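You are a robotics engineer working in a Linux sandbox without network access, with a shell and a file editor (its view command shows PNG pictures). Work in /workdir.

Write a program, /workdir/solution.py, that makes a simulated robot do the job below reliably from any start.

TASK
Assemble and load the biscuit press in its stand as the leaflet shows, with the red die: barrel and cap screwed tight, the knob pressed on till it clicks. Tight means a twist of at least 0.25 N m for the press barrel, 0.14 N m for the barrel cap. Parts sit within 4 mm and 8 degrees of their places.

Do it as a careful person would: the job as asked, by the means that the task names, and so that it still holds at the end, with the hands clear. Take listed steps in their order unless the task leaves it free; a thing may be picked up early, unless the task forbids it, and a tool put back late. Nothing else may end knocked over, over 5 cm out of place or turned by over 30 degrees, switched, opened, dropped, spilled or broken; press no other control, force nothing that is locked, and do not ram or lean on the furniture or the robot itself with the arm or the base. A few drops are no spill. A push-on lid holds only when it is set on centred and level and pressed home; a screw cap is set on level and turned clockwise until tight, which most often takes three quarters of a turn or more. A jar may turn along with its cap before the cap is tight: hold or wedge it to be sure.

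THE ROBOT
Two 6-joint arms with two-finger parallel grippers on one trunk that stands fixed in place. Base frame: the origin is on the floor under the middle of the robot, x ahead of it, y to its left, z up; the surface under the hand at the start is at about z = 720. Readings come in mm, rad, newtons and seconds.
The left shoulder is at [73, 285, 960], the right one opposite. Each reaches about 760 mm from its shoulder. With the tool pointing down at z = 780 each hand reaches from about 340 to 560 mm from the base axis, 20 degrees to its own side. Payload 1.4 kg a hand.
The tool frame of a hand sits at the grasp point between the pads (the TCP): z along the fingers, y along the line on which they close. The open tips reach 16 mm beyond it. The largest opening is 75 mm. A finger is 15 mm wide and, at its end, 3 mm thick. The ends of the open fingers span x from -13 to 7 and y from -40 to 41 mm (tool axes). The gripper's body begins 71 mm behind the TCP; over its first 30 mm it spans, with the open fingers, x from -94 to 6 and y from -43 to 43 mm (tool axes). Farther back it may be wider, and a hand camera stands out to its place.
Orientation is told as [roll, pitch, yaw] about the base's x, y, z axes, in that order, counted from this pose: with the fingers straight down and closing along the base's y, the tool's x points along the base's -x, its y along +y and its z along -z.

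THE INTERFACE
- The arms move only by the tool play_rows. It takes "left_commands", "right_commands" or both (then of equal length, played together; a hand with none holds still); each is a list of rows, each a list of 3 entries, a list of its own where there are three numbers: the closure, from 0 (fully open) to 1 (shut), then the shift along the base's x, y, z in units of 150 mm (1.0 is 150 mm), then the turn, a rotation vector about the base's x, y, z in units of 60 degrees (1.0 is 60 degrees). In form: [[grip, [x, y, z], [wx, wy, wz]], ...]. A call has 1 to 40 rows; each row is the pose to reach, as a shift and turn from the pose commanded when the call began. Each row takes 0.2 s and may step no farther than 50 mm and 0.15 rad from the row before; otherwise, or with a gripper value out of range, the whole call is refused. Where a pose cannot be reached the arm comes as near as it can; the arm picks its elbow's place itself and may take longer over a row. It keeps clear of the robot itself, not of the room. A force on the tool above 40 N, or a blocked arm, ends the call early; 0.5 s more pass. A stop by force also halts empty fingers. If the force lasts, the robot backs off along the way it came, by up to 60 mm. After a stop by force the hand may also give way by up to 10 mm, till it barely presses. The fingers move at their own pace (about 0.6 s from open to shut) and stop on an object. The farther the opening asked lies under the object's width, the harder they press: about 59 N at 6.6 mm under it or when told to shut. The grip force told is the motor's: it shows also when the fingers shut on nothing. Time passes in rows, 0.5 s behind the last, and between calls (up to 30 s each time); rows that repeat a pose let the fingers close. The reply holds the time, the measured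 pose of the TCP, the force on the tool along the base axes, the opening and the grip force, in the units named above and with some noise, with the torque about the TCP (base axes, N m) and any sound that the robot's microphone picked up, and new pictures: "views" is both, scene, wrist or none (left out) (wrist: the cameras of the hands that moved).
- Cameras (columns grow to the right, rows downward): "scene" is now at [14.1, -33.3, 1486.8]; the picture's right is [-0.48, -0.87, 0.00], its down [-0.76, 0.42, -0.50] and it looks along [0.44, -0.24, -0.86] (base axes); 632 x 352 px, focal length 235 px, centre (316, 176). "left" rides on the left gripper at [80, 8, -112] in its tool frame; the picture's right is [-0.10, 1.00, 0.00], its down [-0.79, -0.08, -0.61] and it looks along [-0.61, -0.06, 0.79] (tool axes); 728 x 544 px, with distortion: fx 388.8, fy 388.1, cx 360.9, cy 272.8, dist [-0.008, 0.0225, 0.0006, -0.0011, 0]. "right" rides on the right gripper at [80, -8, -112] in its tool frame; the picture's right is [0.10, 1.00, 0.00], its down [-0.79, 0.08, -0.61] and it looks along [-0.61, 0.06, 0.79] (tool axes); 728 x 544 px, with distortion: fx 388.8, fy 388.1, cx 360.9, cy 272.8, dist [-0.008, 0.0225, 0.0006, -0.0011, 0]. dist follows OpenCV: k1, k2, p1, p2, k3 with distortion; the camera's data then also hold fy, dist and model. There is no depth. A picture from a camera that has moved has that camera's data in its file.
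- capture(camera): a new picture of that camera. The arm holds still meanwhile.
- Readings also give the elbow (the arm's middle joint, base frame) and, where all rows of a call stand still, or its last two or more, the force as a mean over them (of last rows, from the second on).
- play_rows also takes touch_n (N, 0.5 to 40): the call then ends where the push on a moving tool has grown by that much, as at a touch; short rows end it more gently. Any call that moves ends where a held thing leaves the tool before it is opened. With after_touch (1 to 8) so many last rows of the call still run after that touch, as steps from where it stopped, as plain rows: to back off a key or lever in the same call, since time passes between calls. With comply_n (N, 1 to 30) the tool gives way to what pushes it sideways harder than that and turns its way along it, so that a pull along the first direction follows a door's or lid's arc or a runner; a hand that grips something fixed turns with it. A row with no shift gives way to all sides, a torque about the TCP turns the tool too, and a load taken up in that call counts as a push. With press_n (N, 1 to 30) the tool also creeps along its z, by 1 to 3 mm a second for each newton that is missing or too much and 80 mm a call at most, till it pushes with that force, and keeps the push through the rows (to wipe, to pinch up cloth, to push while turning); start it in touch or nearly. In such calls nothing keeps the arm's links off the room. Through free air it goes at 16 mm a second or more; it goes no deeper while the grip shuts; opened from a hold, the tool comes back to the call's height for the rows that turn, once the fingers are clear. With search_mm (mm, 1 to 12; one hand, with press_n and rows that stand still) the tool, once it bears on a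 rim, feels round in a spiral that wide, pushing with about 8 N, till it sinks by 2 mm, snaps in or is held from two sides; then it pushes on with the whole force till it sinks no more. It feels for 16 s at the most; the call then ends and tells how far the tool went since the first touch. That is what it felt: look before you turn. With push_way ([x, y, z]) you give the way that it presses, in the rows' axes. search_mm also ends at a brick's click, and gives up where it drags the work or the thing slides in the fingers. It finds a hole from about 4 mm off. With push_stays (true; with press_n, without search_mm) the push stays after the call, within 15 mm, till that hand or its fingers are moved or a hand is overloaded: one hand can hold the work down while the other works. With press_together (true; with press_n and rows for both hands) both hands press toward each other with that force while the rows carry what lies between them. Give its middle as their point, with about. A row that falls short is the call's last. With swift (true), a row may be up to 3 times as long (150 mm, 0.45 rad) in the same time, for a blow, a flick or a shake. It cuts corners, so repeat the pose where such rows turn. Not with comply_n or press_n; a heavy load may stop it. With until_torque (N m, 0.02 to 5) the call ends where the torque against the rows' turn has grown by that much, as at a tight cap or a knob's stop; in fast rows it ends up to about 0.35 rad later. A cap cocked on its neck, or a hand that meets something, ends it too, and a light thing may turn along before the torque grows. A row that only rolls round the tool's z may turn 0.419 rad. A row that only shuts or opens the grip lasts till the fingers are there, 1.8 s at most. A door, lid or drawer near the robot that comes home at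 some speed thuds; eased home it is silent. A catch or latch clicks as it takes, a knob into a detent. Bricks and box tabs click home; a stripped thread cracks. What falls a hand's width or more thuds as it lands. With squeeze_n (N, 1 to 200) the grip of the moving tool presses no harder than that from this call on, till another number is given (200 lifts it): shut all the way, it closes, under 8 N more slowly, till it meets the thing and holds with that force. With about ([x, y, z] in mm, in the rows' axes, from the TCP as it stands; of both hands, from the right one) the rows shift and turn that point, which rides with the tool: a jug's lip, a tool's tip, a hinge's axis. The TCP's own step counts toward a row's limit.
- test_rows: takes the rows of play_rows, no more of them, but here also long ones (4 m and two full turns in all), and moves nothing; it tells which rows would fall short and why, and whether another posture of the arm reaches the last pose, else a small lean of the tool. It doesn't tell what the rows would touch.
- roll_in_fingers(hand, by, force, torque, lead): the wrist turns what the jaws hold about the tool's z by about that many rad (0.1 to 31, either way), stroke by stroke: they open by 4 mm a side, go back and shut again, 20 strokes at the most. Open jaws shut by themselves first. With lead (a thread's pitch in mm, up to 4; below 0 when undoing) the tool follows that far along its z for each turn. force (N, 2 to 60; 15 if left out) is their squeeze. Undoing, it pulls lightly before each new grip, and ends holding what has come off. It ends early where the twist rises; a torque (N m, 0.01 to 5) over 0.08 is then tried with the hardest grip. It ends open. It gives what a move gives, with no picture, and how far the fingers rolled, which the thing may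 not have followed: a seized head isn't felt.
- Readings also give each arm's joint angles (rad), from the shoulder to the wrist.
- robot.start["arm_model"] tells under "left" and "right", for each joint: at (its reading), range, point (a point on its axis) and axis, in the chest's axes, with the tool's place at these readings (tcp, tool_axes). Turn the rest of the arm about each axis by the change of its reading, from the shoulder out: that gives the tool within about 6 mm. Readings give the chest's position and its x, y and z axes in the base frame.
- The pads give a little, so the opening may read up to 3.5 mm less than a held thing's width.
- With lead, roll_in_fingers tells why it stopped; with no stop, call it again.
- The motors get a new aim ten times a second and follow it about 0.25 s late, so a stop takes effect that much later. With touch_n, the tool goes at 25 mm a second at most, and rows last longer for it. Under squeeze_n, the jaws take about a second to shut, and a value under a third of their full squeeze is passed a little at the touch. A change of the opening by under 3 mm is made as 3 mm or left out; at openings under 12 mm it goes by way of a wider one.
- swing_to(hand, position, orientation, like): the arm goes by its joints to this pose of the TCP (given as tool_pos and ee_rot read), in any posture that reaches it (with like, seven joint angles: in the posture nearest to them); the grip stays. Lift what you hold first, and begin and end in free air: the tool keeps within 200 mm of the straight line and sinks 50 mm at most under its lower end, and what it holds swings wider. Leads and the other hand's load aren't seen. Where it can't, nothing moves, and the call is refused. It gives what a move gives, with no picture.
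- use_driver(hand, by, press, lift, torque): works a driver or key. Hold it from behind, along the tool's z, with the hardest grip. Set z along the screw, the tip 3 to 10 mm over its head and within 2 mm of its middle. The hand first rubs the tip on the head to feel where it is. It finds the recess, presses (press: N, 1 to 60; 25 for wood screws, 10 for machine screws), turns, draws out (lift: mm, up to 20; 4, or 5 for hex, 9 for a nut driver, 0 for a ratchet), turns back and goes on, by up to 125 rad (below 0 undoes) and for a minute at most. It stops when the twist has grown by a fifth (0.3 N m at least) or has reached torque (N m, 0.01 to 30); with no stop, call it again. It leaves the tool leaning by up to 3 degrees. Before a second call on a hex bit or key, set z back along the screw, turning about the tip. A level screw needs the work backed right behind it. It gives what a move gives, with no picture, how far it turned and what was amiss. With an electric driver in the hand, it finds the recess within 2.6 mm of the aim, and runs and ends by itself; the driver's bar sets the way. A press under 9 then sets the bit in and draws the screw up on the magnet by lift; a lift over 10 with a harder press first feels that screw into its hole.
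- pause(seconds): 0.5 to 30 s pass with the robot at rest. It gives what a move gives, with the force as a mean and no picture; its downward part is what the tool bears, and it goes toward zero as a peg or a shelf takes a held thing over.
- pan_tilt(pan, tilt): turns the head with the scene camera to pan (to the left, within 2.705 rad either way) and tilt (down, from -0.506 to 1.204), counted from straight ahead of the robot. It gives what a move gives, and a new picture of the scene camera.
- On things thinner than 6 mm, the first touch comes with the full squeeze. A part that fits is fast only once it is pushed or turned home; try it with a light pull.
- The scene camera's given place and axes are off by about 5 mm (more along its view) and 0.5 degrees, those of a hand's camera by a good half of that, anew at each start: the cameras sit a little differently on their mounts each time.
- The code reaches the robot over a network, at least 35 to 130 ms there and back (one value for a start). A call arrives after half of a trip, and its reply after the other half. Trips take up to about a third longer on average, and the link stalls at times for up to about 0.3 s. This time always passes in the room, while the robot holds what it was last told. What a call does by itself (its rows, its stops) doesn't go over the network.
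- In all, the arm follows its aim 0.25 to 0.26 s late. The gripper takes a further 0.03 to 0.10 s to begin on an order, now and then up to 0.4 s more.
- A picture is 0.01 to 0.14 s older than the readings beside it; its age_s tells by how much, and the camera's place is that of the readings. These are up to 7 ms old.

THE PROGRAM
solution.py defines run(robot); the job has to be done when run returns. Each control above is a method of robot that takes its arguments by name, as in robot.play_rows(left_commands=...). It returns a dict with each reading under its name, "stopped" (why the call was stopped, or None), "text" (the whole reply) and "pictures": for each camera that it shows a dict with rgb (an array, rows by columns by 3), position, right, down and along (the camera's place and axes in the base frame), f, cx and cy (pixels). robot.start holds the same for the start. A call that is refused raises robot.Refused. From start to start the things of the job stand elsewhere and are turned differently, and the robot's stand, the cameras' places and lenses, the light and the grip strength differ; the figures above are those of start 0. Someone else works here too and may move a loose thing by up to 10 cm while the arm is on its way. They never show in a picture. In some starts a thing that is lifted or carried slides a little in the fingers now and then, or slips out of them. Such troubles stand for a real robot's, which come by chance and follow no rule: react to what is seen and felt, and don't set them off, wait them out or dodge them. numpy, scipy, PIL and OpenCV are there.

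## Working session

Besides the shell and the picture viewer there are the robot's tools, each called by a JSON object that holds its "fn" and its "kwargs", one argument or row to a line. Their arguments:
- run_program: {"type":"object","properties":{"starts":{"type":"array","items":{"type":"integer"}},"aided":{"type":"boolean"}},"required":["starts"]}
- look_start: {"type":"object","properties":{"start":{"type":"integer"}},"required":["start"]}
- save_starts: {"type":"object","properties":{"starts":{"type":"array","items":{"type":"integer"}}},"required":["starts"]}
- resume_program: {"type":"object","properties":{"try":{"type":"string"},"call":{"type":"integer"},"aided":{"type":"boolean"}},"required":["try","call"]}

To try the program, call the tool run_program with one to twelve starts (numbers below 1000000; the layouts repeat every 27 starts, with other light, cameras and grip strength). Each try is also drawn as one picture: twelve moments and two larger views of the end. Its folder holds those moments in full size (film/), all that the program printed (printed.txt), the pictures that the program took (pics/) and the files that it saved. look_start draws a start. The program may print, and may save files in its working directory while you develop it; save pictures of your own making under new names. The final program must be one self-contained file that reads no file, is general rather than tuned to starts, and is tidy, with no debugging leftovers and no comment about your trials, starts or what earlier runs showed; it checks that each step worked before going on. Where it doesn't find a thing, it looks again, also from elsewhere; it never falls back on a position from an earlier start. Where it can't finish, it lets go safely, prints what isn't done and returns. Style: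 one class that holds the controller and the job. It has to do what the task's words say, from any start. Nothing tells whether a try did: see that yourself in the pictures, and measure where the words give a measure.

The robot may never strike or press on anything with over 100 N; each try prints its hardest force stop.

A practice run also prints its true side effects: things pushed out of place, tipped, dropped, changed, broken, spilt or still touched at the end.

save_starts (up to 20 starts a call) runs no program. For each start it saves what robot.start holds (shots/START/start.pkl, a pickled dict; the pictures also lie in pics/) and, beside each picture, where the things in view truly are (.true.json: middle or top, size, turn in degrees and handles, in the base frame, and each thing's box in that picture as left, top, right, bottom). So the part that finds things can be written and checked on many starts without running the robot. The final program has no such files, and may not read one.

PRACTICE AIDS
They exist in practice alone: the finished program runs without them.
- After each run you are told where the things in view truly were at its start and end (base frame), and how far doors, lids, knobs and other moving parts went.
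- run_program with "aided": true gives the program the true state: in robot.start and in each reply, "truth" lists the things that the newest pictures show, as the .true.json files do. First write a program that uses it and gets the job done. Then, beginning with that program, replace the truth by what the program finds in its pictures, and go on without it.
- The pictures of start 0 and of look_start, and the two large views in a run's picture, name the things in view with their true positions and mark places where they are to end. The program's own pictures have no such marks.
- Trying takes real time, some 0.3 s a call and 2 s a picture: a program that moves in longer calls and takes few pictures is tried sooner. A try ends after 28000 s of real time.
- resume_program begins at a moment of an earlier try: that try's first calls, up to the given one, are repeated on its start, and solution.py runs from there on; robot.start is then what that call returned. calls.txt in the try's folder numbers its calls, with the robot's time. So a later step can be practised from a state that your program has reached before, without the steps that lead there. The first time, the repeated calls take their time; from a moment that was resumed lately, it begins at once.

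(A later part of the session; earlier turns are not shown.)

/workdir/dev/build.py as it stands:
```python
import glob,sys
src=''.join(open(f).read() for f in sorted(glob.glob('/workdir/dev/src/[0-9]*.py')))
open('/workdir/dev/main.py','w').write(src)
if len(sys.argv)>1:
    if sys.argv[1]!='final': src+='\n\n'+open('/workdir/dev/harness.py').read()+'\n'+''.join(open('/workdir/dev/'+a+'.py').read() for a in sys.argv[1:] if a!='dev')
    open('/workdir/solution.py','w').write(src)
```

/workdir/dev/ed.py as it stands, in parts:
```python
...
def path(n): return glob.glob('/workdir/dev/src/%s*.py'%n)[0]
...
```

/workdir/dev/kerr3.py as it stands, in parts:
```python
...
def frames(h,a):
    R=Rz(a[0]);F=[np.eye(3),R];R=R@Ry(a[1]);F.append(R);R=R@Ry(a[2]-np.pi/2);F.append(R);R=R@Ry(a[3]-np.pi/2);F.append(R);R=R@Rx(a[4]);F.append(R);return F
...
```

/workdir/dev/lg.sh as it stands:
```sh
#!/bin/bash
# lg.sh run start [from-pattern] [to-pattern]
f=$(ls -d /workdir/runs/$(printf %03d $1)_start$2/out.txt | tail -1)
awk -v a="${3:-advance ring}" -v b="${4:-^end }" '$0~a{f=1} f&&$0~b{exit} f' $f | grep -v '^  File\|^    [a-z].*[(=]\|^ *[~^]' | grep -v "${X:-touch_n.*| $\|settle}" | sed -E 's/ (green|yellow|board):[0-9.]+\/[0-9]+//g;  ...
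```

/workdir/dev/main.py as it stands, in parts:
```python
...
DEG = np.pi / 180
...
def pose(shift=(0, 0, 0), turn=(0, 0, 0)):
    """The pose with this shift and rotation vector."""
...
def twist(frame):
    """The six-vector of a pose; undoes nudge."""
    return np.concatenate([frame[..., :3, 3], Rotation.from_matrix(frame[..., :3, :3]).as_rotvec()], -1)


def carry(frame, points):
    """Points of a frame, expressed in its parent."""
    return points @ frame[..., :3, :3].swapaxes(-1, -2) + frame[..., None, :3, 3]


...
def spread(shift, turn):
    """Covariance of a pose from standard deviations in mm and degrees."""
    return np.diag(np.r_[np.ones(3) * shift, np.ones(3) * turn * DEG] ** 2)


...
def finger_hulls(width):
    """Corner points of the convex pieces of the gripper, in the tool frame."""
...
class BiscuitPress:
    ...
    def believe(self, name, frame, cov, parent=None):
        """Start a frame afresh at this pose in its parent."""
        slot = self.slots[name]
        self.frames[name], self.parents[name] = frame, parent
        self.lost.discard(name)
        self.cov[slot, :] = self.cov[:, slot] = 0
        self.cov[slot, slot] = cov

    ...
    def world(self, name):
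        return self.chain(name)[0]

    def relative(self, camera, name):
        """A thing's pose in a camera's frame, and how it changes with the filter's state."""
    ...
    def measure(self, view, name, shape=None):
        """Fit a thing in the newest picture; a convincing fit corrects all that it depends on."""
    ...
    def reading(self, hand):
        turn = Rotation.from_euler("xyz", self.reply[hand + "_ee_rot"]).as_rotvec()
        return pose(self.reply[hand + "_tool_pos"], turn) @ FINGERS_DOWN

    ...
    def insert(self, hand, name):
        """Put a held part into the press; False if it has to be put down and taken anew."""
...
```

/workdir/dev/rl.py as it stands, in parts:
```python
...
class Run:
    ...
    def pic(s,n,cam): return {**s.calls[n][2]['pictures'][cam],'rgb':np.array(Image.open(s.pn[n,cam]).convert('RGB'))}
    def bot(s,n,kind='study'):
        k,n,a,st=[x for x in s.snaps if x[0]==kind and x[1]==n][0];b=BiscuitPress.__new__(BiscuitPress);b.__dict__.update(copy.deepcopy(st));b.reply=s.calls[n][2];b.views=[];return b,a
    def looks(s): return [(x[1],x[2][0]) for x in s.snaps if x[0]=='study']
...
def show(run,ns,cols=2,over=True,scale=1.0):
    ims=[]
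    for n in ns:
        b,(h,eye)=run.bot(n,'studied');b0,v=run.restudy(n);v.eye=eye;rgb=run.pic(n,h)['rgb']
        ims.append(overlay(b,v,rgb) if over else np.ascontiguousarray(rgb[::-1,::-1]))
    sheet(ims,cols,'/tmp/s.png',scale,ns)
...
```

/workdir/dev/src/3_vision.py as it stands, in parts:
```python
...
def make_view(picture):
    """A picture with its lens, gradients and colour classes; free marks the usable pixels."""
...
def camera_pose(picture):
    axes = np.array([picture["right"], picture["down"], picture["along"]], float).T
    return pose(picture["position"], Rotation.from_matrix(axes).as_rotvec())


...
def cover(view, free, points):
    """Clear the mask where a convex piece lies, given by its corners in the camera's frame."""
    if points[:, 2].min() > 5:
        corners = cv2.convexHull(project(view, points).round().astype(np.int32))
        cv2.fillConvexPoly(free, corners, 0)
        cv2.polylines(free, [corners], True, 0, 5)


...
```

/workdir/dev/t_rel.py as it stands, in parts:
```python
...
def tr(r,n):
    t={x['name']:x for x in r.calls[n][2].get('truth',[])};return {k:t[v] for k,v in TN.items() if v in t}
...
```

```bash
cd /workdir/dev; W=220 ./lg.sh 15 6 'survey' | sed -n 1,130p
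```

```text
#0 t0 survey
#3 t6 find stand 1 views -> True 2.7s
   #5 look left left:0.82/1 stand:0.65/2
   #7 look left left:0.88/0 stand:0.67/1
   #9 look left stand:0.79/0
   #11 look left stand:0.80/1
   #13 look left
   #16 look right right:0.76/17 stand:0.77/6
   #18 look right right:0.61/0 stand:0.69/5
   #20 look right stand:0.68/3
   #22 look right stand:0.74/1
   #24 look right stand:0.46/5
#24 t48 find green die 10 views -> True 0.6s
#24 t48 find yellow die 10 views -> True 0.9s
#24 t48 find die 10 views -> True 1.0s
#24 t48 find knob 10 views -> True 0.7s
#24 t48 find dough 10 views -> True 1.4s
#24 t48 find cap 10 views -> True 1.4s
#24 t48 find barrel 10 views -> True 17.9s
#24 t48 find ring 10 views -> True 13.0s
#24 t48 find plunger 10 views -> True 18.8s
#24 t48 advance ring
#24 t48 plan ring -> R{hand=right cost=3.26 spot=None} 0.3s
#24 t48 pick ring R{hand=right cost=3.26 spot=None}
   #26 look right stand:0.73/1 knob:0.79/0 dough:0.88/0 barrel:0.39/0 ring:0.68/0 plunger:0.56/0
   #28 look right stand:0.67/1 knob:0.69/0 dough:0.85/1 !barrel:0.34/1 ring:0.57/1 plunger:0.58/0
   #30 look right stand:0.63/2 knob:0.65/0 dough:0.80/1 barrel:0.36/2 ring:0.53/2 plunger:0.57/0
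   #33 right 1 {'squeeze_n': 60} F [0.9, 0.2, -0.3] M [0.01, 0.03, -0.03] w 57.0 54.3 | 
   #35 look right stand:0.66/0 knob:0.73/1 dough:0.81/3 barrel:0.39/3 ring:0.70/0 !plunger:0.30/0
#35 t96 advance ring
#35 t96 insert right ring
   #37 look right stand:0.65/8 dough:0.65/6 ring:0.57/1
   #40 look right stand:0.57/1 dough:0.66/3 ring:0.50/0
#45 t118 enter right ring 0.00 28 -> True 13.7s
#49 t123 check_seat right ring 0.00
   #50 look right stand:0.51/3 dough:0.62/1 ring:0.47/1
#50 t124 advance ring
   in_place ring True xy [-0.2 -0.2] h 17.0 lean 0.3
#50 t124 advance die
#50 t124 plan die -> R{hand=right cost=2.60 spot=None} 0.2s
#50 t124 pick die R{hand=right cost=2.60 spot=None}
   #52 look right die:0.90/0 cap:0.76/0
   #54 look right die:0.91/1 cap:0.73/0
   #56 look right die:0.93/0 cap:0.70/1
   #59 right 1 {'squeeze_n': 20} F [1.6, 3.6, -0.1] M [-0.03, -0.02, 0.04] w 46.7 16.1 | 
   #61 look right die:0.89/1 cap:0.87/0
#61 t146 advance die
#61 t146 insert right die
   #63 look right stand:0.59/6 die:0.90/0 dough:0.66/1 ring:0.50/1
   #66 look right stand:0.57/6 die:0.91/0 dough:0.68/0 !ring:0.23/1
#71 t178 enter right die 3.93 24.30 -> True 15.2s
#75 t182 check_seat right die 3.93
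   #76 look right stand:0.56/0 die:0.61/3 dough:0.59/0 !ring:0.27/12
#76 t183 advance die
   in_place die True xy [ 0.1 -0.9] h 3.5 lean 0.6
#76 t183 advance barrel
#76 t183 plan barrel -> R{hand=right cost=3.16 spot=None} 0.2s
#76 t183 pick barrel R{hand=right cost=3.16 spot=None}
   #78 look right stand:0.75/1 cap:0.91/3 !barrel:0.05/1
#78 t191 advance barrel
#78 t191 locate barrel
   #81 look right stand:0.55/0 die:0.56/1 cap:0.75/2 !ring:0.22/11
   #83 look right stand:0.65/1 dough:0.79/10 cap:0.93/2 ring:0.50/0 plunger:0.52/2
#83 t202 find barrel 2 views 0.55 -> True 2.6s
#83 t202 plan barrel -> R{hand=right cost=3.20 spot=None} 0.2s
#83 t202 pick barrel R{hand=right cost=3.20 spot=None}
   #85 look right cap:0.85/0 barrel:0.62/0
   #87 look right cap:0.92/1 barrel:0.66/1
   #89 look right barrel:0.66/1
   #93 right 1 {'squeeze_n': 60} F [2.2, 1.8, -0.9] M [0.06, 0.03, -0.03] w 53.6 54.4 | 
   #95 look right stand:0.73/0 barrel:0.66/0
#95 t230 advance barrel
#95 t230 insert right barrel
   #98 look right stand:0.49/4 die:0.63/0 dough:0.62/0 barrel:0.70/0 ring:0.45/5
   #101 look right stand:0.64/3 dough:0.72/0 barrel:0.68/0 ring:0.47/1
#106 t259 enter right barrel 3.14 24.30 -> True 14.5s
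#110 t263 check_seat right barrel 3.14
   #111 look right stand:0.67/1 barrel:0.70/1
#111 t264 advance barrel
   in_place barrel True xy [-0.2  0.4] h 20.5 lean 0.1
#111 t264 screw barrel
   #113 look right !stand:0.05/8 cap:0.57/3 !barrel:0.33/10 !ring:0.10/3
   #118 right 1 {'squeeze_n': 12} F [1.1, -0.3, 0.4] M [0.0, -0.09, -0.02] w 53.6 12.7 | 
   #119 right 40 {'until_torque': 0.2} F [-2.1, -2.4, 3.1] M [0.04, 0.08, 0.12] w 53.6 12.9 | 
   #120 right 6 {'until_torque': 0.2} F [-6.6, -3.4, 1.5] M [0.01, -0.04, 0.11] w 53.6 12.7 | 
   #124 look right !stand:0.10/5 !yellow:0.03/0 cap:0.44/1 barrel:0.65/31 !ring:0.12/7
   #129 right 1 {'squeeze_n': 12} F [-0.4, 0.5, -0.2] M [0.01, -0.06, 0.03] w 53.6 12.2 | 
   #130 right 40 {'until_torque': 0.2} F [-4.2, -2.4, 0.7] M [-0.01, -0.05, 0.04] w 53.6 12.0 | 
   #131 right 6 {'until_torque': 0.2} F [-5.2, -0.6, 0.8] M [0.04, -0.11, 0.03] w 53.6 12.5 | 
   #135 look right !stand:0.18/13 !yellow:0.00/0 cap:0.37/1 barrel:0.68/9 !ring:0.12/7
   #140 right 1 {'squeeze_n': 12} F [0.3, 0.9, 0.7] M [0.04, -0.06, 0.0] w 53.6 14.2 | 
   #141 right 40 {'until_torque': 0.2} F [-5.6, -3.8, 0.9] M [-0.01, 0.0, 0.06] w 53.6 13.6 | 
   #142 right 6 {'until_torque': 0.2} F [-1.3, 0.0, 0.2] M [0.02, -0.08, 0.06] w 53.6 13.5 | 
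   #146 look right stand:0.62/11 !yellow:0.01/0 cap:0.45/1 barrel:0.74/10 !ring:0.33/2
   #151 right 1 {'squeeze_n': 12} F [-1.7, -2.9, 1.4] M [-0.02, -0.02, 0.02] w 54.0 12.7 | 
   #152 right 40 {'until_torque': 0.2} F [-2.9, -4.5, 0.7] M [-0.03, -0.03, 0.1] w 53.6 10.9 | 
   #153 right 6 {'until_torque': 0.2} F [-0.3, -0.2, 0.9] M [-0.02, 0.03, 0.02] w 53.6 10.7 | 
   #157 look right stand:0.53/4 !yellow:0.08/0 cap:0.38/0 barrel:0.71/2 ring:0.38/4
   #162 right 1 {'squeeze_n': 12} F [-0.6, 0.0, -0.5] M [0.04, -0.12, -0.02] w 53.6 14.2 | 
   #163 right 40 {'until_torque': 0.2} F [-6.0, -5.0, 0.6] M [-0.01, -0.07, 0.06] w 53.6 13.9 | 
   #164 right 6 {'until_torque': 0.2} F [-3.1, -0.8, 0.5] M [0.0, -0.13, 0.09] w 53.6 13.6 | 
   #168 look right stand:0.62/7 !yellow:0.04/0 cap:0.37/0 barrel:0.79/1 !ring:0.32/1
   #173 right 1 {'squeeze_n': 12} F [0.8, 0.1, 1.4] M [-0.02, -0.04, -0.02] w 53.6 14.3 | 
   #174 right 40 {'until_torque': 0.2} F [-3.2, -3.1, 0.9] M [-0.03, -0.1, 0.05] w 53.2 12.7 | 
   #175 right 6 {'until_torque': 0.2} F [-2.0, -1.4, 4.0] M [-0.04, -0.12, 0.13] w 53.2 12.4 | 
   #179 look right stand:0.63/7 !yellow:0.06/0 cap:0.46/0 barrel:0.71/0 !ring:0.35/1
   #184 right 1 {'squeeze_n': 12} F [0.7, -0.1, 0.4] M [0.02, 0.03, 0.01] w 53.6 12.2 | 
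   #185 right 40 {'until_torque': 0.2} F [-4.4, -3.5, 0.3] M [-0.05, -0.08, 0.05] w 53.2 10.4 | 
   #186 right 6 {'until_torque': 0.2} F [-2.0, 0.1, 1.7] M [0.0, -0.11, 0.05] w 53.2 10.8 | 
   #190 look right stand:0.60/8 !yellow:0.03/0 cap:0.48/0 barrel:0.79/0 !ring:0.30/1
   #195 right 1 {'squeeze_n': 12} F [0.8, -0.6, 0.3] M [0.0, -0.05, 0.02] w 53.2 11.8 | 
   #196 right 40 {'until_torque': 0.2} F [1.5, 1.1, 1.0] M [0.05, -0.01, -0.04] w 53.2 11.7 | STOP row 39 (right hand): the torque grew by the amount asked
   #197 right 1 {'squeeze_n': 60} F [-1.1, -0.2, 1.0] M [0.02, -0.08, -0.02] w 52.8 53.6 | 
      #198 bear 12.0 0.50 F [0.9, -1.1, 12.0] M [0.18, -0.14, 0.36] off [ -3.7 -11.3 -11.4] [-1.8  2.  -1.4] z 814.0 dyaw -1.36 
      #199 bear 12.0 0.50 F [-1.4, -2.3, 10.5] M [0.15, -0.23, 0.38] off [ -3.4 -11.4 -11.6] [-1.7  2.3 -1. ] z 813.8 dyaw -0.99 
      #200 bear 12.0 0.50 F [-1.1, -2.3, 11.8] M [0.1, -0.22, 0.41] off [ -3.5 -11.5 -11.6] [-1.6  2.1 -0.8] z 813.8 dyaw -0.75 
      #201 bear 12.0 0.50 F [-1.9, -2.6, 12.0] M [-0.1, -0.17, 0.4] off [ -3.4 -11.5 -11.6] [-1.6  2.3 -0.5] z 813.8 dyaw -0.45 
      #202 bear 12.0 0.50 F [-1.2, -1.9, 12.1] M [-0.13, -0.15, 0.42] off [ -3.3 -11.6 -11.5] [-1.5  2.4 -0.3] z 813.9 dyaw -0.25 
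      #203 bear 12.0 0.50 F [-1.2, -2.5, 10.3] M [-0.04, -0.21, 0.48] off [ -3.1 -11.6 -11.5] [-1.6  2.4 -0.3] z 813.9 dyaw -0.26 
      #204 bear 12.0 0.50 F [-1.2, -1.4, 10.8] M [-0.19, -0.16, 0.33] off [ -3.1 -11.6 -11.5] [-1.6  2.4 -0.3] z 813.9 dyaw -0.23 
      #205 bear 12.0 0.50 F [-2.0, -2.0, 10.9] M [-0.14, -0.14, 0.4] off [ -3.  -11.6 -11.5] [-1.6  2.4 -0.3] z 813.8 dyaw -0.28 
      #206 bear 12.0 0.50 F [0.7, -1.4, 12.8] M [0.05, -0.14, 0.51] off [ -3.1 -11.2 -11.4] [-1.7  2.2 -0.4] z 814.0 dyaw -0.39 
      #207 bear 12.0 0.50 F [-0.5, -1.5, 11.7] M [-0.11, -0.26, 0.44] off [ -3.2 -11.3 -11.4] [-1.7  2.3 -0.4] z 814.0 dyaw -0.32 
      #208 bear 12.0 0.50 F [1.9, -1.7, 11.5] M [-0.08, -0.24, 0.52] off [ -2.9 -11.1 -11.3] [-1.6  2.3 -0.4] z 814.1 dyaw -0.32 
      #209 bear 12.0 0.50 F [1.0, -0.5, 11.6] M [-0.21, -0.18, 0.41] off [ -2.9 -11.3 -11.6] [-1.7  2.2 -0.2] z 813.8 dyaw -0.17 
      #210 bear 12.0 0.50 F [-0.2, -1.3, 12.0] M [-0.1, -0.14, 0.44] off [ -3.  -11.2 -11.6] [-1.8  2.1 -0.3] z 813.8 dyaw -0.22 
      #211 bear 12.0 0.50 F [0.6, -1.5, 12.0] M [-0.22, -0.15, 0.4] off [ -3.1 -11.2 -11.6] [-1.7  2.1 -0.1] z 813.8 dyaw -0.09 
#211 t543 tighten right barrel [ 636.  -123.6  762.2]<1 [-4.2 -7.3 63.2]<135 -> True 54.5s
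   #215 look right !stand:0.09/0 dough:0.72/28 !barrel:0.09/20 !ring:0.03/1
#215 t548 advance dough
```

```bash
cd /workdir/dev; cat t_rel.py; export OMP_NUM_THREADS=1 OPENBLAS_NUM_THREADS=1; python build.py; python t_inn.py 15 6 107 1 125
```

```text
"filter vs truth for held part relative to the stand, at each look; and per call"
from rl import *
np.set_printoptions(precision=1,suppress=True,linewidth=220)
def tr(r,n):
    t={x['name']:x for x in r.calls[n][2].get('truth',[])};return {k:t[v] for k,v in TN.items() if v in t}
if __name__=='__main__':
  for d in dirs(sys.argv[1]):
    r=Run(d)
    for n,h in r.looks():
        b,_=r.bot(n,'studied');p=b.held(h);T=tr(r,n)
        if p and p in T and 'stand' in T:
            e=carry(b.world(p),MODELS[p].centre[None])[0]-b.world('stand')[:3,3];t=np.array(T[p]['centre'])-[*T['stand']['centre'][:2],730]
            if norm(t[:2])<15: print(r.start,n,p,'est',e,'true',t,'err',e-t,'tilt %.1f %d'%(lean(b.world(p))/DEG,T[p]['tilt']),'dyaw %.1f %.0f'%(((twist(inv(b.world('stand'))@b.world(p))[5]/DEG+90)%180-90),(T[p]['yaw']-T['stand']['yaw']+90)%180-90))Traceback (most recent call last):
  File "/workdir/dev/t_inn.py", line 18, in <module>
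    for n,h,q,pl,T,P,C,seen in free_poses(r,ref,[x for x in r.looks() if int(sys.argv[4])<=x[0]<=int(sys.argv[5])]):
                               ~~~~~~~~~~^^^^^^^^^^^^^^^^^^^^^^^^^^^^^^^^^^^^^^^^^^^^^^^^^^^^^^^^^^^^^^^^^^^^^^^^^^
  File "/workdir/dev/t_inn.py", line 4, in free_poses
    b0,_=r.bot(ref,'studied');out=[]
         ~~~~~^^^^^^^^^^^^^^^
  File "/workdir/dev/rl.py", line 20, in bot
    k,n,a,st=[x for x in s.snaps if x[0]==kind and x[1]==n][0];b=BiscuitPress.__new__(BiscuitPress);b.__dict__.update(copy.deepcopy(st));b.reply=s.calls[n][2];b.views=[];return b,a
             ~~~~~~~~~~~~~~~~~~~~~~~~~~~~~~~~~~~~~~~~~~~~~~^^^
IndexError: list index out of range
```

```bash
cd /workdir/dev; export OMP_NUM_THREADS=1 OPENBLAS_NUM_THREADS=1; python t_inn.py 15 6 111 1 114 | cut -c1-170; python - <<'E'
from t_rel import *
r=Run(15,6)
for n in (111,112,113,118,119,120,123,124):
    T=tr(r,n); print(n,{k:(T[k]['centre'],T[k]['tilt'],T[k]['yaw']) for k in ('stand','barrel') if k in T})
    print('   ',r.calls[n][2]['right_joint angles'], r.calls[n][2]['right_tool_pos'],r.calls[n][2]['right_ee_rot'])
show(r,[111,113],2)
E
```

```text
5 l [-0.64  0.89  1.18  0.36 -0.    0.59] err [-0.6  0.5  0.5] [ 0.01  0.09 -0.19] sd 0.8 sta boa [-73.6   0.    0.1  -0.1   0.    0.1]
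7 l [-0.68  0.89  1.23  0.32  0.04 -0.6 ] err [-0.3  0.4  0.3] [ 0.02  0.04 -0.15] sd 0.8 sta boa [-78.   -0.   -0.1   0.1   0.    0.1]
9 l [-0.5   0.38  1.5   1.09  0.03 -0.01] err [-0.2 -0.7 -0.2] [ 0.04 -0.04 -0.02] sd 0.8 sta boa [-57.2   0.   -0.   -0.    0.1  -0. ]
11 l [-0.18  0.23  1.71  1.05  0.02 -0.01] err [-0.1  0.2 -0.2] [-0.01 -0.01  0.01] sd 0.8 sta boa [-20.8   0.    0.1  -0.1   0.   -0.1]
13 l [ 0.15  0.26  1.66  1.06  0.03 -0.01] err [-0.1  0.8 -1.2] [-0.11 -0.18 -0.1 ] sd 2.9 boa [17.3  0.1 -0.1  0.1  0.   0. ]
16 r [ 0.31  0.82  1.06  0.9  -0.01  0.57] err [-1.  -0.1  2.2] [-0.07  0.06  0.04] sd 0.7 sta boa [ 0.  -0.   0.1 -0.1 -1.2 64.9]
18 r [ 0.28  0.89  0.94  0.91 -0.   -0.62] err [-0.7  0.7 -0.5] [-0.27 -0.3  -0.32] sd 0.7 sta boa [ -0.    0.1  -0.1   0.1  -0.6 -70.6]
20 r [ 0.67  0.59  1.21  1.13 -0.01 -0.05] err [-1.6  3.7  1.9] [-0.32  0.11 -0.38] sd 0.8 sta boa [-0.   0.1 -0.   0.  -1.4 -5.7]
22 r [ 0.42  0.29  1.64  1.01 -0.01 -0.05] err [-0.1 -0.4 -0.3] [-0.05 -0.03 -0.03] sd 0.7 sta boa [-0.   0.   0.  -0.  -1.  -5.6]
24 r [ 0.08  0.15  1.8   0.98 -0.01 -0.05] err [-0.2  0.3 -2.2] [ 0.07 -0.28  0.05] sd 1.2 sta boa [-0.  -0.   0.1  0.1 -1.1 -5.2]
26 r [ 0.69  0.58  1.76  0.65 -0.51 -1.34] err [ 0.   0.1 -0.1] [-0.02  0.02  0.  ] sd 0.5 sta boa kno dou plu [  -0.     0.    -0.1   -0.   -58.2 -153.6]
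28 r [ 0.65  0.66  1.78  0.51 -0.51 -1.3 ] err [0.2 0.1 0. ] [-0.01  0.03  0.  ] sd 0.5 sta boa kno dou plu [   0.     0.1   -0.1    0.1  -58.3 -149. ]
30 r [ 0.62  0.71  1.79  0.44 -0.51 -1.26] err [ 0.2 -0.5 -0. ] [0.03 0.07 0.02] sd 0.5 sta boa kno dou plu [   0.     0.     0.1   -0.   -58.1 -144.8]
35 r [ 0.62  0.65  1.77  0.53 -0.5  -1.26] err [-0.1 -0.1 -0.5] [-0.02  0.06 -0.03] sd 0.5 sta boa kno dou [  -0.1   -0.     0.     0.1  -57.2 -144.4]
37 r [ 0.3   1.11  0.81  0.67 -0.05 -0.1 ] err [-0.4  0.7 -0. ] [-0.16 -0.15 -0.25] sd 0.8 sta boa dou [  0.    0.1  -0.2   0.2  -5.5 -11. ]
40 r [ 0.29  1.12  0.88  0.57 -0.03 -0.08] err [-1.5  0.4  1.2] [-0.47 -0.29 -0.48] sd 0.8 sta boa dou [-0.  -0.1  0.2 -0.2 -3.4 -8.8]
50 r [ 0.3   1.08  0.79  0.7  -0.03 -0.08] err [-0.   0.  -0.1] [-0.13 -0.   -0.2 ] sd 0.8 sta boa dou [ 0.  -0.1  0.   0.1 -3.5 -8.9]
52 r [1.03 1.02 1.02 0.73 0.16 1.28] err [-0.6  0.1 -0.5] [-0.18 -0.26  0.06] sd 0.7 boa gre cap [  0.   -0.1   0.1  -0.1  18.7 146.9]
54 r [1.05 1.07 1.06 0.6  0.15 1.27] err [0.1 0.1 0.5] [-0.1  -0.19  0.12] sd 0.7 boa gre cap [ -0.    0.   -0.    0.1  17.6 145.7]
56 r [1.06 1.15 0.99 0.59 0.15 1.27] err [-0.2  0.   0.5] [-0.24 -0.26  0.17] sd 0.7 boa cap [ -0.    0.   -0.   -0.   17.4 145.2]
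61 r [1.05 1.11 0.95 0.68 0.15 1.26] err [ 0.3 -0.2 -0.1] [-0.24 -0.12  0.07] sd 0.7 boa gre cap [  0.   -0.1   0.1  -0.1  17.2 144.9]
63 r [ 0.3   1.11  0.81  0.67 -0.04 -0.08] err [-0.2 -0.3 -0.8] [-0.2   0.02 -0.29] sd 0.8 sta boa dou [ 0.  -0.1  0.1 -0.1 -4.8 -9.7]
66 r [ 0.3   1.13  0.85  0.6  -0.03 -0.08] err [-2.1  0.6  0.3] [-0.67 -0.99 -0.7 ] sd 0.8 sta boa dou [-0.   0.  -0.   0.1 -3.8 -9.4]
76 r [ 0.3   1.1   0.72  0.76 -0.03 -0.09] err [-0.3 -0.2 -0.1] [ 0.   -0.05 -0.04] sd 0.8 sta boa dou [-0.  -0.   0.  -0.  -3.6 -9.9]
78 r [ 1.    0.96  1.3   0.77 -0.65  1.63] err [ 0.  -0.2  0.3] [ 0.13  0.12 -0.03] sd 0.9 sta boa cap [ -0.   -0.    0.1  -0.1 -74.4 187.1]
81 r [ 0.57  0.87  0.84  1.21 -0.02  0.55] err [-0.8  0.6  0.4] [-0.07 -0.09  0.01] sd 0.7 sta boa gre yel cap [ 0.   0.   0.1 -0.  -2.  63.3]
83 r [ 0.53  0.54  1.45  0.76 -0.   -0.62] err [-0.5  0.4 -0.4] [-0.06 -0.09 -0.1 ] sd 0.6 sta boa gre yel dou cap plu [ -0.   -0.1   0.   -0.1  -0.2 -71. ]
85 r [ 0.96  1.11  0.93  0.98 -0.52  1.66] err [ 0.4 -0.3  0.2] [ 0.25  0.27 -0.  ] sd 0.9 boa cap [  0.    0.1  -0.2   0.2 -60.  190.4]
87 r [ 0.92  1.16  0.97  0.88 -0.52  1.71] err [-0.3  0.5 -0.1] [ 0.03  0.02 -0.02] sd 3.8 cap [ -0.    0.    0.    0.  -59.4 195.8]
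89 r [ 0.9   1.2   0.97  0.82 -0.52  1.73] err [0. 0. 0.] [-0. -0.  0.] sd 5.0  [  0.    0.   -0.1   0.1 -59.6 198.7]
95 r [ 0.9   1.17  0.95  0.9  -0.52  1.73] err [ 1.  -1.2 -0.8] [ 0.04  0.43 -0.11] sd 2.0 sta boa [ -0.    0.   -0.2   0.1 -59.2 198.6]
98 r [ 0.31  0.7   1.71 -0.32 -0.08 -0.07] err [-4.1 -3.4  2.4] [0.43 0.14 0.11] sd 0.9 sta boa [ 0.   0.  -0.   0.1 -9.2 -7.7]
101 r [ 0.31  0.76  1.74 -0.43 -0.08 -0.07] err [-0.5 -0.3  0.3] [ 0.   -0.02  0.03] sd 0.8 sta boa dou [-0.  -0.   0.  -0.1 -8.8 -8.6]
111 r [ 0.31  0.66  1.7  -0.29 -0.08 -0.07] err [0. 0. 0.] [-0.  0.  0.] sd 5.0  [ 0.  -0.   0.  -0.2 -9.6 -8.4]
113 r [0.15 1.17 0.55 0.95 0.69 0.95] err [ -0.3 -10.6  -1.8] [-0.03  0.18 -0.99] sd 1.6 boa gre yel cap [  0.    0.1  -0.3   0.1  79.  109. ]
111 {'stand': ([637.0, -131.0, 744.0], 0, -167.0), 'barrel': ([637.0, -131.0, 816.0], 0, -92.0)}
    [0.312, 0.656, 0.0, 1.695, -0.291, 1.655, 0.073] [623.7, -128.8, 888.8] [0.056, -1.086, 0.156]
112 {'stand': ([637.0, -131.0, 744.0], 0, -167.0), 'barrel': ([637.0, -131.0, 816.0], 0, -92.0)}
    [0.152, 1.171, 0.0, 0.559, 0.946, 0.881, -0.951] [634.4, -133.1, 870.7] [-0.052, -0.81, 1.295]
113 {'stand': ([637.0, -131.0, 744.0], 0, -167.0), 'barrel': ([637.0, -131.0, 816.0], 0, -92.0)}
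    [0.152, 1.171, 0.0, 0.559, 0.946, 0.881, -0.951] [634.4, -133.1, 870.6] [-0.052, -0.808, 1.295]
118 {'stand': ([637.0, -131.0, 744.0], 0, -167.0), 'barrel': ([637.0, -131.0, 816.0], 0, -93.0)}
    [0.168, 1.312, 0.0, 0.41, 0.993, 0.874, -0.986] [635.9, -122.3, 834.8] [-0.033, -0.798, 1.325]
119 {'stand': ([638.0, -131.0, 744.0], 2, -167.0), 'barrel': ([644.0, -131.0, 817.0], 5, 170.0)}
    [0.419, 1.044, 0.0, 0.984, 0.511, 2.138, 0.688] [632.0, -117.9, 830.8] [0.026, -0.803, -0.461]
120 {'stand': ([637.0, -131.0, 744.0], 0, -167.0), 'barrel': ([641.0, -133.0, 818.0], 4, 154.0)}
    [0.452, 1.286, 0.0, 0.466, 0.948, 2.267, 1.007] [634.0, -107.7, 834.7] [0.073, -0.801, -0.747]
123 {'stand': ([637.0, -131.0, 744.0], 0, -167.0), 'barrel': ([637.0, -131.0, 815.0], 0, 155.0)}
    [0.173, 1.29, 0.0, 0.44, 0.979, 0.876, -0.983] [635.0, -120.0, 838.9] [-0.039, -0.799, 1.332]
124 {'stand': ([637.0, -131.0, 744.0], 0, -167.0), 'barrel': ([637.0, -131.0, 815.0], 0, 155.0)}
    [0.173, 1.29, 0.0, 0.44, 0.977, 0.876, -0.983] [635.1, -120.1, 839.0] [-0.039, -0.799, 1.332]
```

View /tmp/s.png

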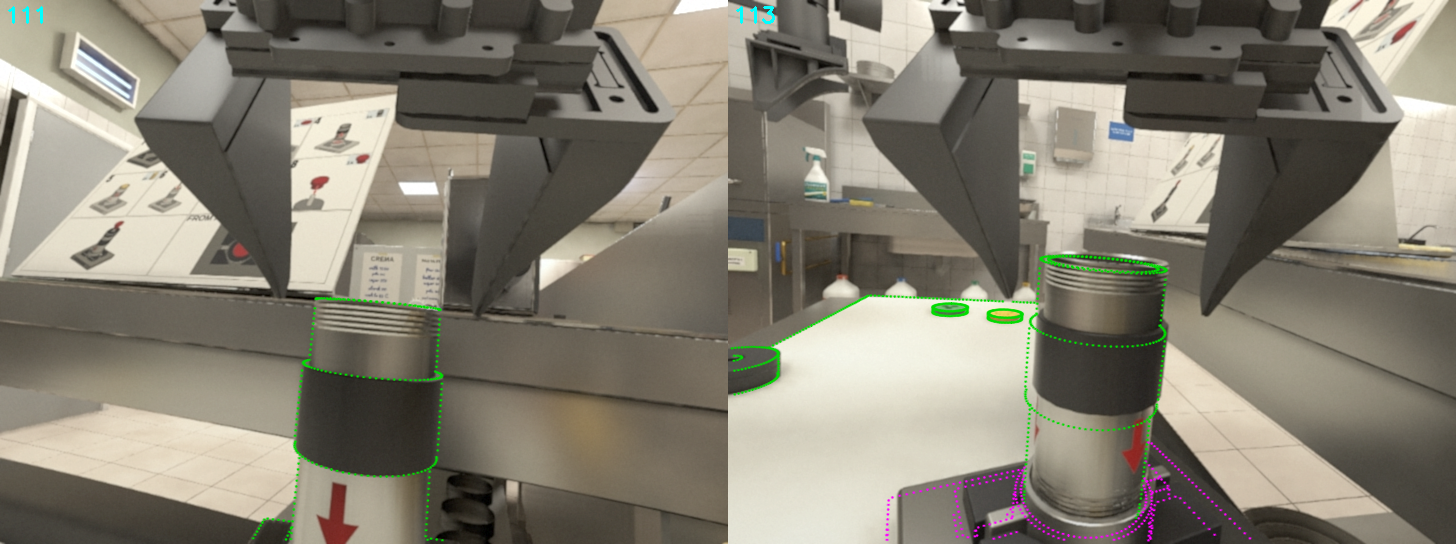

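```bash
cd /workdir/dev; export OMP_NUM_THREADS=1 OPENBLAS_NUM_THREADS=1; cat > /tmp/a.py <<'E'
import sys;sys.path.insert(0,'/workdir/dev')
from t_rel import *
np.set_printoptions(precision=2)
r=Run(15,6)
b0,_=r.bot(111,'studied')
for k in [('right',j) for j in range(6)]+[('right','tool')]:
    s=b0.slots[k];print(k,twist(b0.frames[k])[:3],twist(b0.frames[k])[3:]/DEG,'sd',np.sqrt(np.diag(b0.cov)[s])[:3],np.sqrt(np.diag(b0.cov)[s])[3:]/DEG)
print(b0.world('stand')[:3,3],b0.world('board')[:3,3],tr(r,3).get('board'))
for n in (113,124):
    b,_=r.bot(n)
    b.frames=copy.deepcopy(b0.frames);b.cov=b0.cov.copy();b.parents=dict(b0.parents)
    g,sl=b.relative(('right','camera'),'stand');C=sl@b.cov@sl.T;print(n,'prior sd',np.sqrt(np.diag(C))[:3],np.sqrt(np.diag(C))[3:]/DEG)
    pred=b.world('right')
    v=make_view(r.pic(n,'right'));v.camera=('right','camera')
    for piece in finger_hulls(75): cover(v,v.free,carry(inv(b.frames['right','camera']),piece))
    b.believe(('right','jitter'),pose(),spread(6,1.0))
    for k in ('barrel','stand','board','cap','ring','green die','yellow die','barrel','stand'):
        x=b.measure(v,k);T=b.world('right');print('  ',k,x and (round(x.support,2),round(x.surprise,1)),(T-pred)[:3,3],twist(T@inv(pred))[3:]/DEG)
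E
python /tmp/a.py
```

```text
('right', 0) [ 0.4  -1.25 -0.4 ] [-0.01 -1.03 -0.98] sd [1.89 1.47 1.51] [0.07 0.1  0.45]
('right', 1) [-0.2   0.47 -0.62] [ 0.08  0.17 -0.13] sd [1.26 1.76 1.52] [0.14 0.41 0.34]
('right', 2) [ 0.77  0.37 -0.81] [-0.02  0.55  0.05] sd [1.82 1.77 0.34] [0.08 0.56 0.07]
('right', 3) [-0.09  0.44 -0.06] [-0.12  1.74  0.12] sd [0.65 1.77 1.74] [0.09 0.53 0.09]
('right', 4) [-0.51  0.04  0.34] [0.44 0.1  0.06] sd [1.45 1.76 0.77] [0.34 0.34 0.12]
('right', 5) [-0.1  -0.69  0.52] [0.19 0.24 1.47] sd [1.45 0.55 0.92] [0.33 0.11 0.25]
('right', 'tool') [ 0.57  0.22 -0.08] [-0.08 -0.07 -0.04] sd [0.25 0.24 0.67] [0.1  0.12 0.19]
[ 628.28 -140.13  729.19] [505.8   43.75 730.  ] None
113 prior sd [0.76 0.72 0.43] [0.08 0.09 0.36]
   barrel (np.float64(0.75), np.float64(8.3)) [ -2.11 -11.12  -3.42] [ 2.04 -0.2  -0.03]
   stand (np.float64(0.36), np.float64(9.5)) [ -1.67 -11.2   -3.99] [1.63 0.19 1.07]
   board (np.float64(0.1), np.float64(0.1)) [ -1.67 -11.2   -3.99] [1.63 0.19 1.07]
   cap (np.float64(0.2), np.float64(11.8)) [ -1.67 -11.2   -3.99] [1.63 0.19 1.07]
   ring (np.float64(0.66), np.float64(3.9)) [ -1.38 -11.54  -4.03] [1.66 0.32 0.87]
   green die (np.float64(0.13), np.float64(1.4)) [ -1.38 -11.54  -4.03] [1.66 0.32 0.87]
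   yellow die (np.float64(0.13), np.float64(0.7)) [ -1.38 -11.54  -4.03] [1.66 0.32 0.87]
   barrel (np.float64(0.77), np.float64(1.6)) [ -1.35 -11.64  -4.03] [1.75 0.32 0.88]
   stand (np.float64(0.45), np.float64(0.7)) [ -1.31 -11.57  -4.1 ] [1.68 0.38 0.84]
124 prior sd [0.76 0.76 0.47] [0.09 0.09 0.37]
   barrel (np.float64(0.74), np.float64(8.8)) [ -3.35 -16.64  -4.79] [ 0.08  0.36 -0.04]
   stand (np.float64(0.64), np.float64(15.6)) [ -3.09 -16.95  -5.65] [-0.14  0.63 -2.64]
   board (np.float64(0.92), np.float64(5.1)) [ -3.11 -16.98  -5.65] [-0.12  0.67 -1.99]
   cap (np.float64(0.83), np.float64(0.8)) [ -2.98 -16.94  -5.65] [-0.12  0.7  -2.05]
   ring (np.float64(0.6), np.float64(1.5)) [ -3.09 -16.96  -5.68] [-0.11  0.68 -2.06]
   green die (np.float64(0.75), np.float64(4.3)) [ -3.21 -16.98  -5.66] [-0.04  0.61 -2.06]
   yellow die (np.float64(0.82), np.float64(0.6)) [ -3.25 -16.98  -5.65] [-0.03  0.59 -2.06]
   barrel (np.float64(0.74), np.float64(6.0)) [ -3.49 -17.02  -5.66] [-0.01  0.61 -2.14]
   stand (np.float64(0.68), np.float64(1.2)) [ -3.48 -17.01  -5.72] [-0.    0.61 -2.14]
```

```bash
cd /workdir/dev; export OMP_NUM_THREADS=1 OPENBLAS_NUM_THREADS=1; ls ../runs/015_start6 ../runs/015_start6/film; cat > /tmp/a.py <<'E'
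import sys;sys.path.insert(0,'/workdir/dev')
from t_rel import *
np.set_printoptions(precision=2)
r=Run(15,6)
b0,_=r.bot(111,'studied')
for n in range(110,126):
    c=r.calls[n][2];print(n,c['t'],c['right_wrist_force'],c['right_moment'],c['right_joint angles'],c['right_elbow'],c['chest position'] if 'chest position' in c else '', [ (k,p.get('age_s')) for k,p in c['pictures'].items()])
ims=[]
for n in (113,124,135):
    b,_=r.bot(n)
    b.frames=copy.deepcopy(b0.frames);b.cov=b0.cov.copy();b.parents=dict(b0.parents)
    pred=b.world('right')
    v=make_view(r.pic(n,'right'));v.camera=('right','camera')
    for piece in finger_hulls(75): cover(v,v.free,carry(inv(b.frames['right','camera']),piece))
    T=pose([-3.5,-17,-5.7])@pose(pred[:3,3])@pose(turn=np.array([0,.61,-2.14])*DEG)@pose(-pred[:3,3])@pred
    b.believe(('right','jitter'),inv(pred)@T,spread(3,.5))
    for k in ('stand','barrel','board','cap','ring','green die','yellow die','barrel','stand'):
        x=b.measure(v,k);T=b.world('right');print('  ',k,x and (round(x.support,2),round(x.surprise,1)),(T-pred)[:3,3],twist(T@inv(pred))[3:]/DEG)
E
python /tmp/a.py
```

```text
../runs/015_start6:
calls.txt
film
film.png
log.pkl
out.txt
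pics
printed.txt
solution.py

../runs/015_start6/film:
00_0s.png
01_19s.png
02_86s.png
03_112s.png
04_146s.png
05_182s.png
06_271s.png
07_347s.png
08_434s.png
09_547s.png
10_766s.png
11_892s.png
110 263.1 [-0.9, 0.5, -0.7] [-0.01, -0.03, 0.01] [0.312, 0.654, 0.0, 1.695, -0.291, 1.655, 0.073] [232.0, -244.2, 1168.9] [-0.0, -0.1, 960.1] []
111 263.9 [0.6, -0.5, -0.8] [-0.02, -0.04, 0.02] [0.312, 0.656, 0.0, 1.695, -0.291, 1.655, 0.073] [232.0, -244.2, 1168.9] [-0.0, -0.1, 960.1] [('right', 0.022)]
112 271.0 [0.4, -0.3, 0.0] [0.03, 0.05, -0.03] [0.152, 1.171, 0.0, 0.559, 0.946, 0.881, -0.951] [320.0, -260.0, 1063.0] [-0.0, -0.1, 960.1] []
113 271.8 [0.0, 0.7, -0.3] [0.01, 0.0, -0.02] [0.152, 1.171, 0.0, 0.559, 0.946, 0.881, -0.951] [320.0, -260.0, 1063.0] [-0.0, -0.1, 960.1] [('right', 0.032)]
114 273.7 [-4.2, -0.9, 0.9] [0.0, -0.04, 0.0] [0.168, 1.283, 0.0, 0.454, 0.97, 0.871, -0.984] [329.2, -254.0, 1035.0] [-0.0, -0.1, 960.1] []
115 276.1 [5.1, 0.2, -0.3] [0.0, 0.03, 0.0] [0.169, 1.286, 0.0, 0.443, 0.974, 0.871, -0.988] [329.0, -254.0, 1034.0] [-0.0, -0.1, 960.1] []
116 278.5 [-0.5, -0.1, 0.4] [-0.02, 0.01, -0.01] [0.168, 1.292, 0.0, 0.449, 0.969, 0.866, -0.986] [329.9, -254.0, 1033.0] [-0.0, -0.1, 960.1] []
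117 280.9 [3.1, 1.2, -0.9] [-0.02, 0.05, 0.06] [0.168, 1.286, 0.0, 0.469, 0.962, 0.873, -0.984] [330.0, -253.9, 1034.1] [-0.0, -0.1, 960.1] []
118 283.2 [1.1, -0.3, 0.4] [0.0, -0.09, -0.02] [0.168, 1.312, 0.0, 0.41, 0.993, 0.874, -0.986] [331.1, -253.9, 1027.0] [-0.0, -0.1, 960.1] []
119 294.3 [-2.1, -2.4, 3.1] [0.04, 0.08, 0.12] [0.419, 1.044, 0.0, 0.984, 0.511, 2.138, 0.688] [286.9, -199.0, 1093.0] [-0.1, -0.1, 960.1] []
120 296.1 [-6.6, -3.4, 1.5] [0.01, -0.04, 0.11] [0.452, 1.286, 0.0, 0.466, 0.948, 2.267, 1.007] [306.1, -179.9, 1033.8] [-0.0, -0.1, 960.1] []
121 296.9 [-0.9, -0.9, 0.1] [0.05, -0.09, 0.01] [0.452, 1.283, 0.0, 0.473, 0.944, 2.265, 1.005] [305.8, -180.9, 1035.0] [-0.0, -0.1, 960.1] []
122 297.9 [0.4, -0.2, -0.6] [0.0, -0.04, -0.05] [0.454, 1.283, 0.0, 0.473, 0.944, 2.265, 1.005] [305.1, -180.0, 1035.0] [-0.0, -0.1, 960.1] []
123 304.2 [-2.1, 0.1, 0.4] [-0.03, 0.02, -0.01] [0.173, 1.29, 0.0, 0.44, 0.979, 0.876, -0.983] [330.0, -252.8, 1032.9] [-0.0, -0.1, 960.1] []
124 305.0 [-1.2, -0.5, 0.3] [-0.01, 0.0, -0.02] [0.173, 1.29, 0.0, 0.44, 0.977, 0.876, -0.983] [330.0, -252.8, 1032.9] [-0.0, -0.1, 960.1] [('right', 0.046)]
125 306.0 [-4.9, -0.1, -0.2] [0.1, -0.04, -0.01] [0.182, 1.323, 0.0, 0.368, 1.014, 0.883, -0.972] [330.9, -250.0, 1025.1] [-0.0, -0.1, 960.1] []
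   stand (np.float64(0.63), np.float64(7.5)) [ -2.51 -10.41  -3.9 ] [ 0.35  0.18 -1.78]
   barrel (np.float64(0.71), np.float64(2.9)) [-2.16 -9.9  -3.89] [ 0.27  0.27 -1.89]
   board (np.float64(0.85), np.float64(5.1)) [-2.02 -9.72 -3.81] [ 0.11  0.32 -1.32]
   cap (np.float64(0.88), np.float64(0.5)) [-2.05 -9.83 -3.83] [ 0.12  0.28 -1.29]
   ring (np.float64(0.73), np.float64(1.7)) [-1.98 -9.93 -3.75] [ 0.12  0.29 -1.29]
   green die (np.float64(0.84), np.float64(0.3)) [-2.01 -9.93 -3.75] [ 0.13  0.27 -1.28]
   yellow die (np.float64(0.87), np.float64(0.2)) [-2.02 -9.92 -3.74] [ 0.13  0.26 -1.28]
   barrel (np.float64(0.72), np.float64(0.4)) [-2.02 -9.86 -3.76] [ 0.13  0.27 -1.28]
   stand (np.float64(0.63), np.float64(0.5)) [-2.03 -9.88 -3.79] [ 0.14  0.27 -1.28]
   stand (np.float64(0.73), np.float64(0.9)) [ -3.63 -16.51  -6.32] [ 0.29  0.35 -2.34]
   barrel (np.float64(0.77), np.float64(16.2)) [ -3.74 -16.76  -5.95] [ 0.17  0.42 -2.38]
   board (np.float64(0.88), np.float64(5.4)) [ -3.74 -16.65  -5.93] [-0.03  0.49 -1.88]
   cap (np.float64(0.81), np.float64(3.1)) [ -3.61 -16.52  -5.88] [-0.04  0.59 -2.04]
   ring (np.float64(0.67), np.float64(1.1)) [ -3.66 -16.56  -5.94] [-0.03  0.58 -2.05]
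   green die (np.float64(0.79), np.float64(1.9)) [ -3.74 -16.62  -5.93] [ 0.02  0.54 -2.05]
   yellow die (np.float64(0.82), np.float64(0.2)) [ -3.74 -16.66  -5.93] [ 0.02  0.54 -2.06]
   barrel (np.float64(0.76), np.float64(0.1)) [ -3.76 -16.67  -5.92] [ 0.02  0.54 -2.07]
   stand (np.float64(0.69), np.float64(1.6)) [ -3.75 -16.64  -6.04] [ 0.04  0.54 -2.06]
   stand (np.float64(0.7), np.float64(3.4)) [ -4.94 -20.57  -7.89] [ 0.25  0.46 -2.54]
   barrel (np.float64(0.81), np.float64(41.9)) [ -4.94 -20.57  -7.89] [ 0.25  0.46 -2.54]
   board (np.float64(0.95), np.float64(4.1)) [ -4.9  -20.46  -7.83] [ 0.01  0.54 -2.19]
   cap (np.float64(0.82), np.float64(5.6)) [ -4.61 -20.2   -7.73] [-0.01  0.69 -2.4 ]
   ring (np.float64(0.66), np.float64(1.5)) [ -4.75 -20.24  -7.73] [ 0.    0.67 -2.42]
   green die (np.float64(0.78), np.float64(1.9)) [ -4.86 -20.31  -7.72] [ 0.05  0.63 -2.43]
   yellow die (np.float64(0.74), np.float64(0.1)) [ -4.85 -20.35  -7.72] [ 0.04  0.64 -2.44]
   barrel (np.float64(0.8), np.float64(39.1)) [ -5.4  -20.91  -7.42] [ 0.    0.63 -2.53]
   stand (np.float64(0.67), np.float64(3.0)) [ -5.45 -20.79  -7.6 ] [ 0.03  0.61 -2.51]
```

```bash
cd /workdir/dev; export OMP_NUM_THREADS=1 OPENBLAS_NUM_THREADS=1; cat > /tmp/a.py <<'E'
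import sys;sys.path.insert(0,'/workdir/dev')
from t_rel import *
np.set_printoptions(precision=2)
r=Run(15,6)
b0,_=r.bot(111,'studied')
print([x for x in r.looks() if x[0]>110])
for n in (40,76,101,111,113,124,135,146,157,190):
    b,_=r.bot(n)
    b.frames=copy.deepcopy(b0.frames)
    pred=b.world('right');rd=b.reading('right');cp=camera_pose(r.calls[n][2]['pictures']['right'])
    print(n,b.joints['right'],'read',rd[:3,3],'pred-read',(pred-rd)[:3,3],twist(pred@inv(rd))[3:]/DEG,'mount',twist(inv(rd)@cp)[:3],twist(inv(rd)@cp)[3:]/DEG)
E
python /tmp/a.py
```

```text
[(111, 'right'), (113, 'right'), (124, 'right'), (135, 'right'), (146, 'right'), (157, 'right'), (168, 'right'), (179, 'right'), (190, 'right'), (215, 'right'), (218, 'right'), (220, 'right'), (222, 'right'), (226, 'right'), (228, 'right'), (230, 'right'), (232, 'right'), (235, 'left'), (237, 'left'), (239, 'left'), (242, 'right'), (244, 'right'), (246, 'right'), (248, 'right'), (250, 'right'), (258, 'right'), (260, 'right'), (263, 'right'), (266, 'right'), (268, 'right'), (270, 'right'), (272, 'right'), (274, 'right'), (278, 'right'), (280, 'right'), (286, 'right'), (288, 'right'), (291, 'right'), (293, 'right'), (295, 'right'), (297, 'right'), (299, 'right'), (305, 'right'), (308, 'right'), (311, 'right'), (318, 'right'), (328, 'right'), (330, 'right'), (332, 'right'), (335, 'right'), (337, 'right'), (340, 'left'), (342, 'left'), (344, 'left'), (347, 'right'), (349, 'right'), (351, 'right'), (354, 'left'), (356, 'left'), (358, 'left'), (361, 'right'), (363, 'right'), (365, 'right'), (368, 'left'), (370, 'left'), (372, 'left'), (375, 'right'), (377, 'right'), (379, 'right')]
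40 [ 0.29  1.12  0.88  0.57 -0.03 -0.08] read [ 633.2 -127.9  799.5] pred-read [ -9.72 -14.6   -5.83] [-1.17  2.43  0.8 ] mount [  79.32   -8.33 -110.56] [-30.53 -27.76  81.16]
76 [ 0.3   1.1   0.72  0.76 -0.03 -0.09] read [ 632.6 -125.6  850.9] pred-read [ -9.57 -13.99  -5.84] [-1.2   2.42  0.84] mount [  79.6    -8.25 -110.09] [-30.58 -27.79  81.12]
101 [ 0.31  0.76  1.74 -0.43 -0.08 -0.07] read [ 621.3 -131.1  839.2] pred-read [ -7.78 -13.14 -10.67] [-1.95  2.35  0.51] mount [  79.61   -8.01 -110.39] [-30.48 -27.8   81.13]
111 [ 0.31  0.66  1.7  -0.29 -0.08 -0.07] read [ 623.7 -128.8  888.8] pred-read [ -7.4  -13.61 -11.  ] [-2.01  2.34  0.44] mount [  79.6    -8.12 -110.55] [-30.5  -27.8   81.13]
113 [0.15 1.17 0.55 0.95 0.69 0.95] read [ 634.4 -133.1  870.6] pred-read [ -8.3  -11.88  -5.08] [-0.4   1.61  0.71] mount [  80.28   -8.26 -110.49] [-30.56 -27.86  81.06]
124 [0.17 1.29 0.44 0.98 0.7  0.98] read [ 635.1 -120.1  839. ] pred-read [ -8.05 -12.12  -4.83] [-0.4   1.6   0.71] mount [  79.91   -8.15 -110.84] [-30.5  -27.82  81.1 ]
135 [0.18 1.35 0.32 1.04 0.69 0.97] read [ 636.  -117.   838.2] pred-read [ -7.89 -12.27  -4.82] [-0.43  1.61  0.71] mount [  80.1    -8.21 -110.72] [-30.47 -27.85  81.07]
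146 [0.19 1.33 0.36 1.01 0.69 0.97] read [ 635.7 -112.7  837.9] pred-read [ -7.85 -12.39  -4.93] [-0.45  1.61  0.71] mount [  79.89   -8.33 -110.55] [-30.55 -27.87  81.09]
157 [0.18 1.34 0.34 1.02 0.69 0.97] read [ 638.7 -114.7  842.1] pred-read [ -7.76 -12.61  -5.04] [-0.46  1.61  0.68] mount [  79.8    -8.44 -110.78] [-30.55 -27.73  81.09]
190 [0.18 1.35 0.34 1.01 0.69 0.97] read [ 638.3 -113.2  835.1] pred-read [ -7.85 -12.4   -5.  ] [-0.46  1.61  0.71] mount [  79.9    -8.55 -110.75] [-30.52 -27.82  81.03]
```

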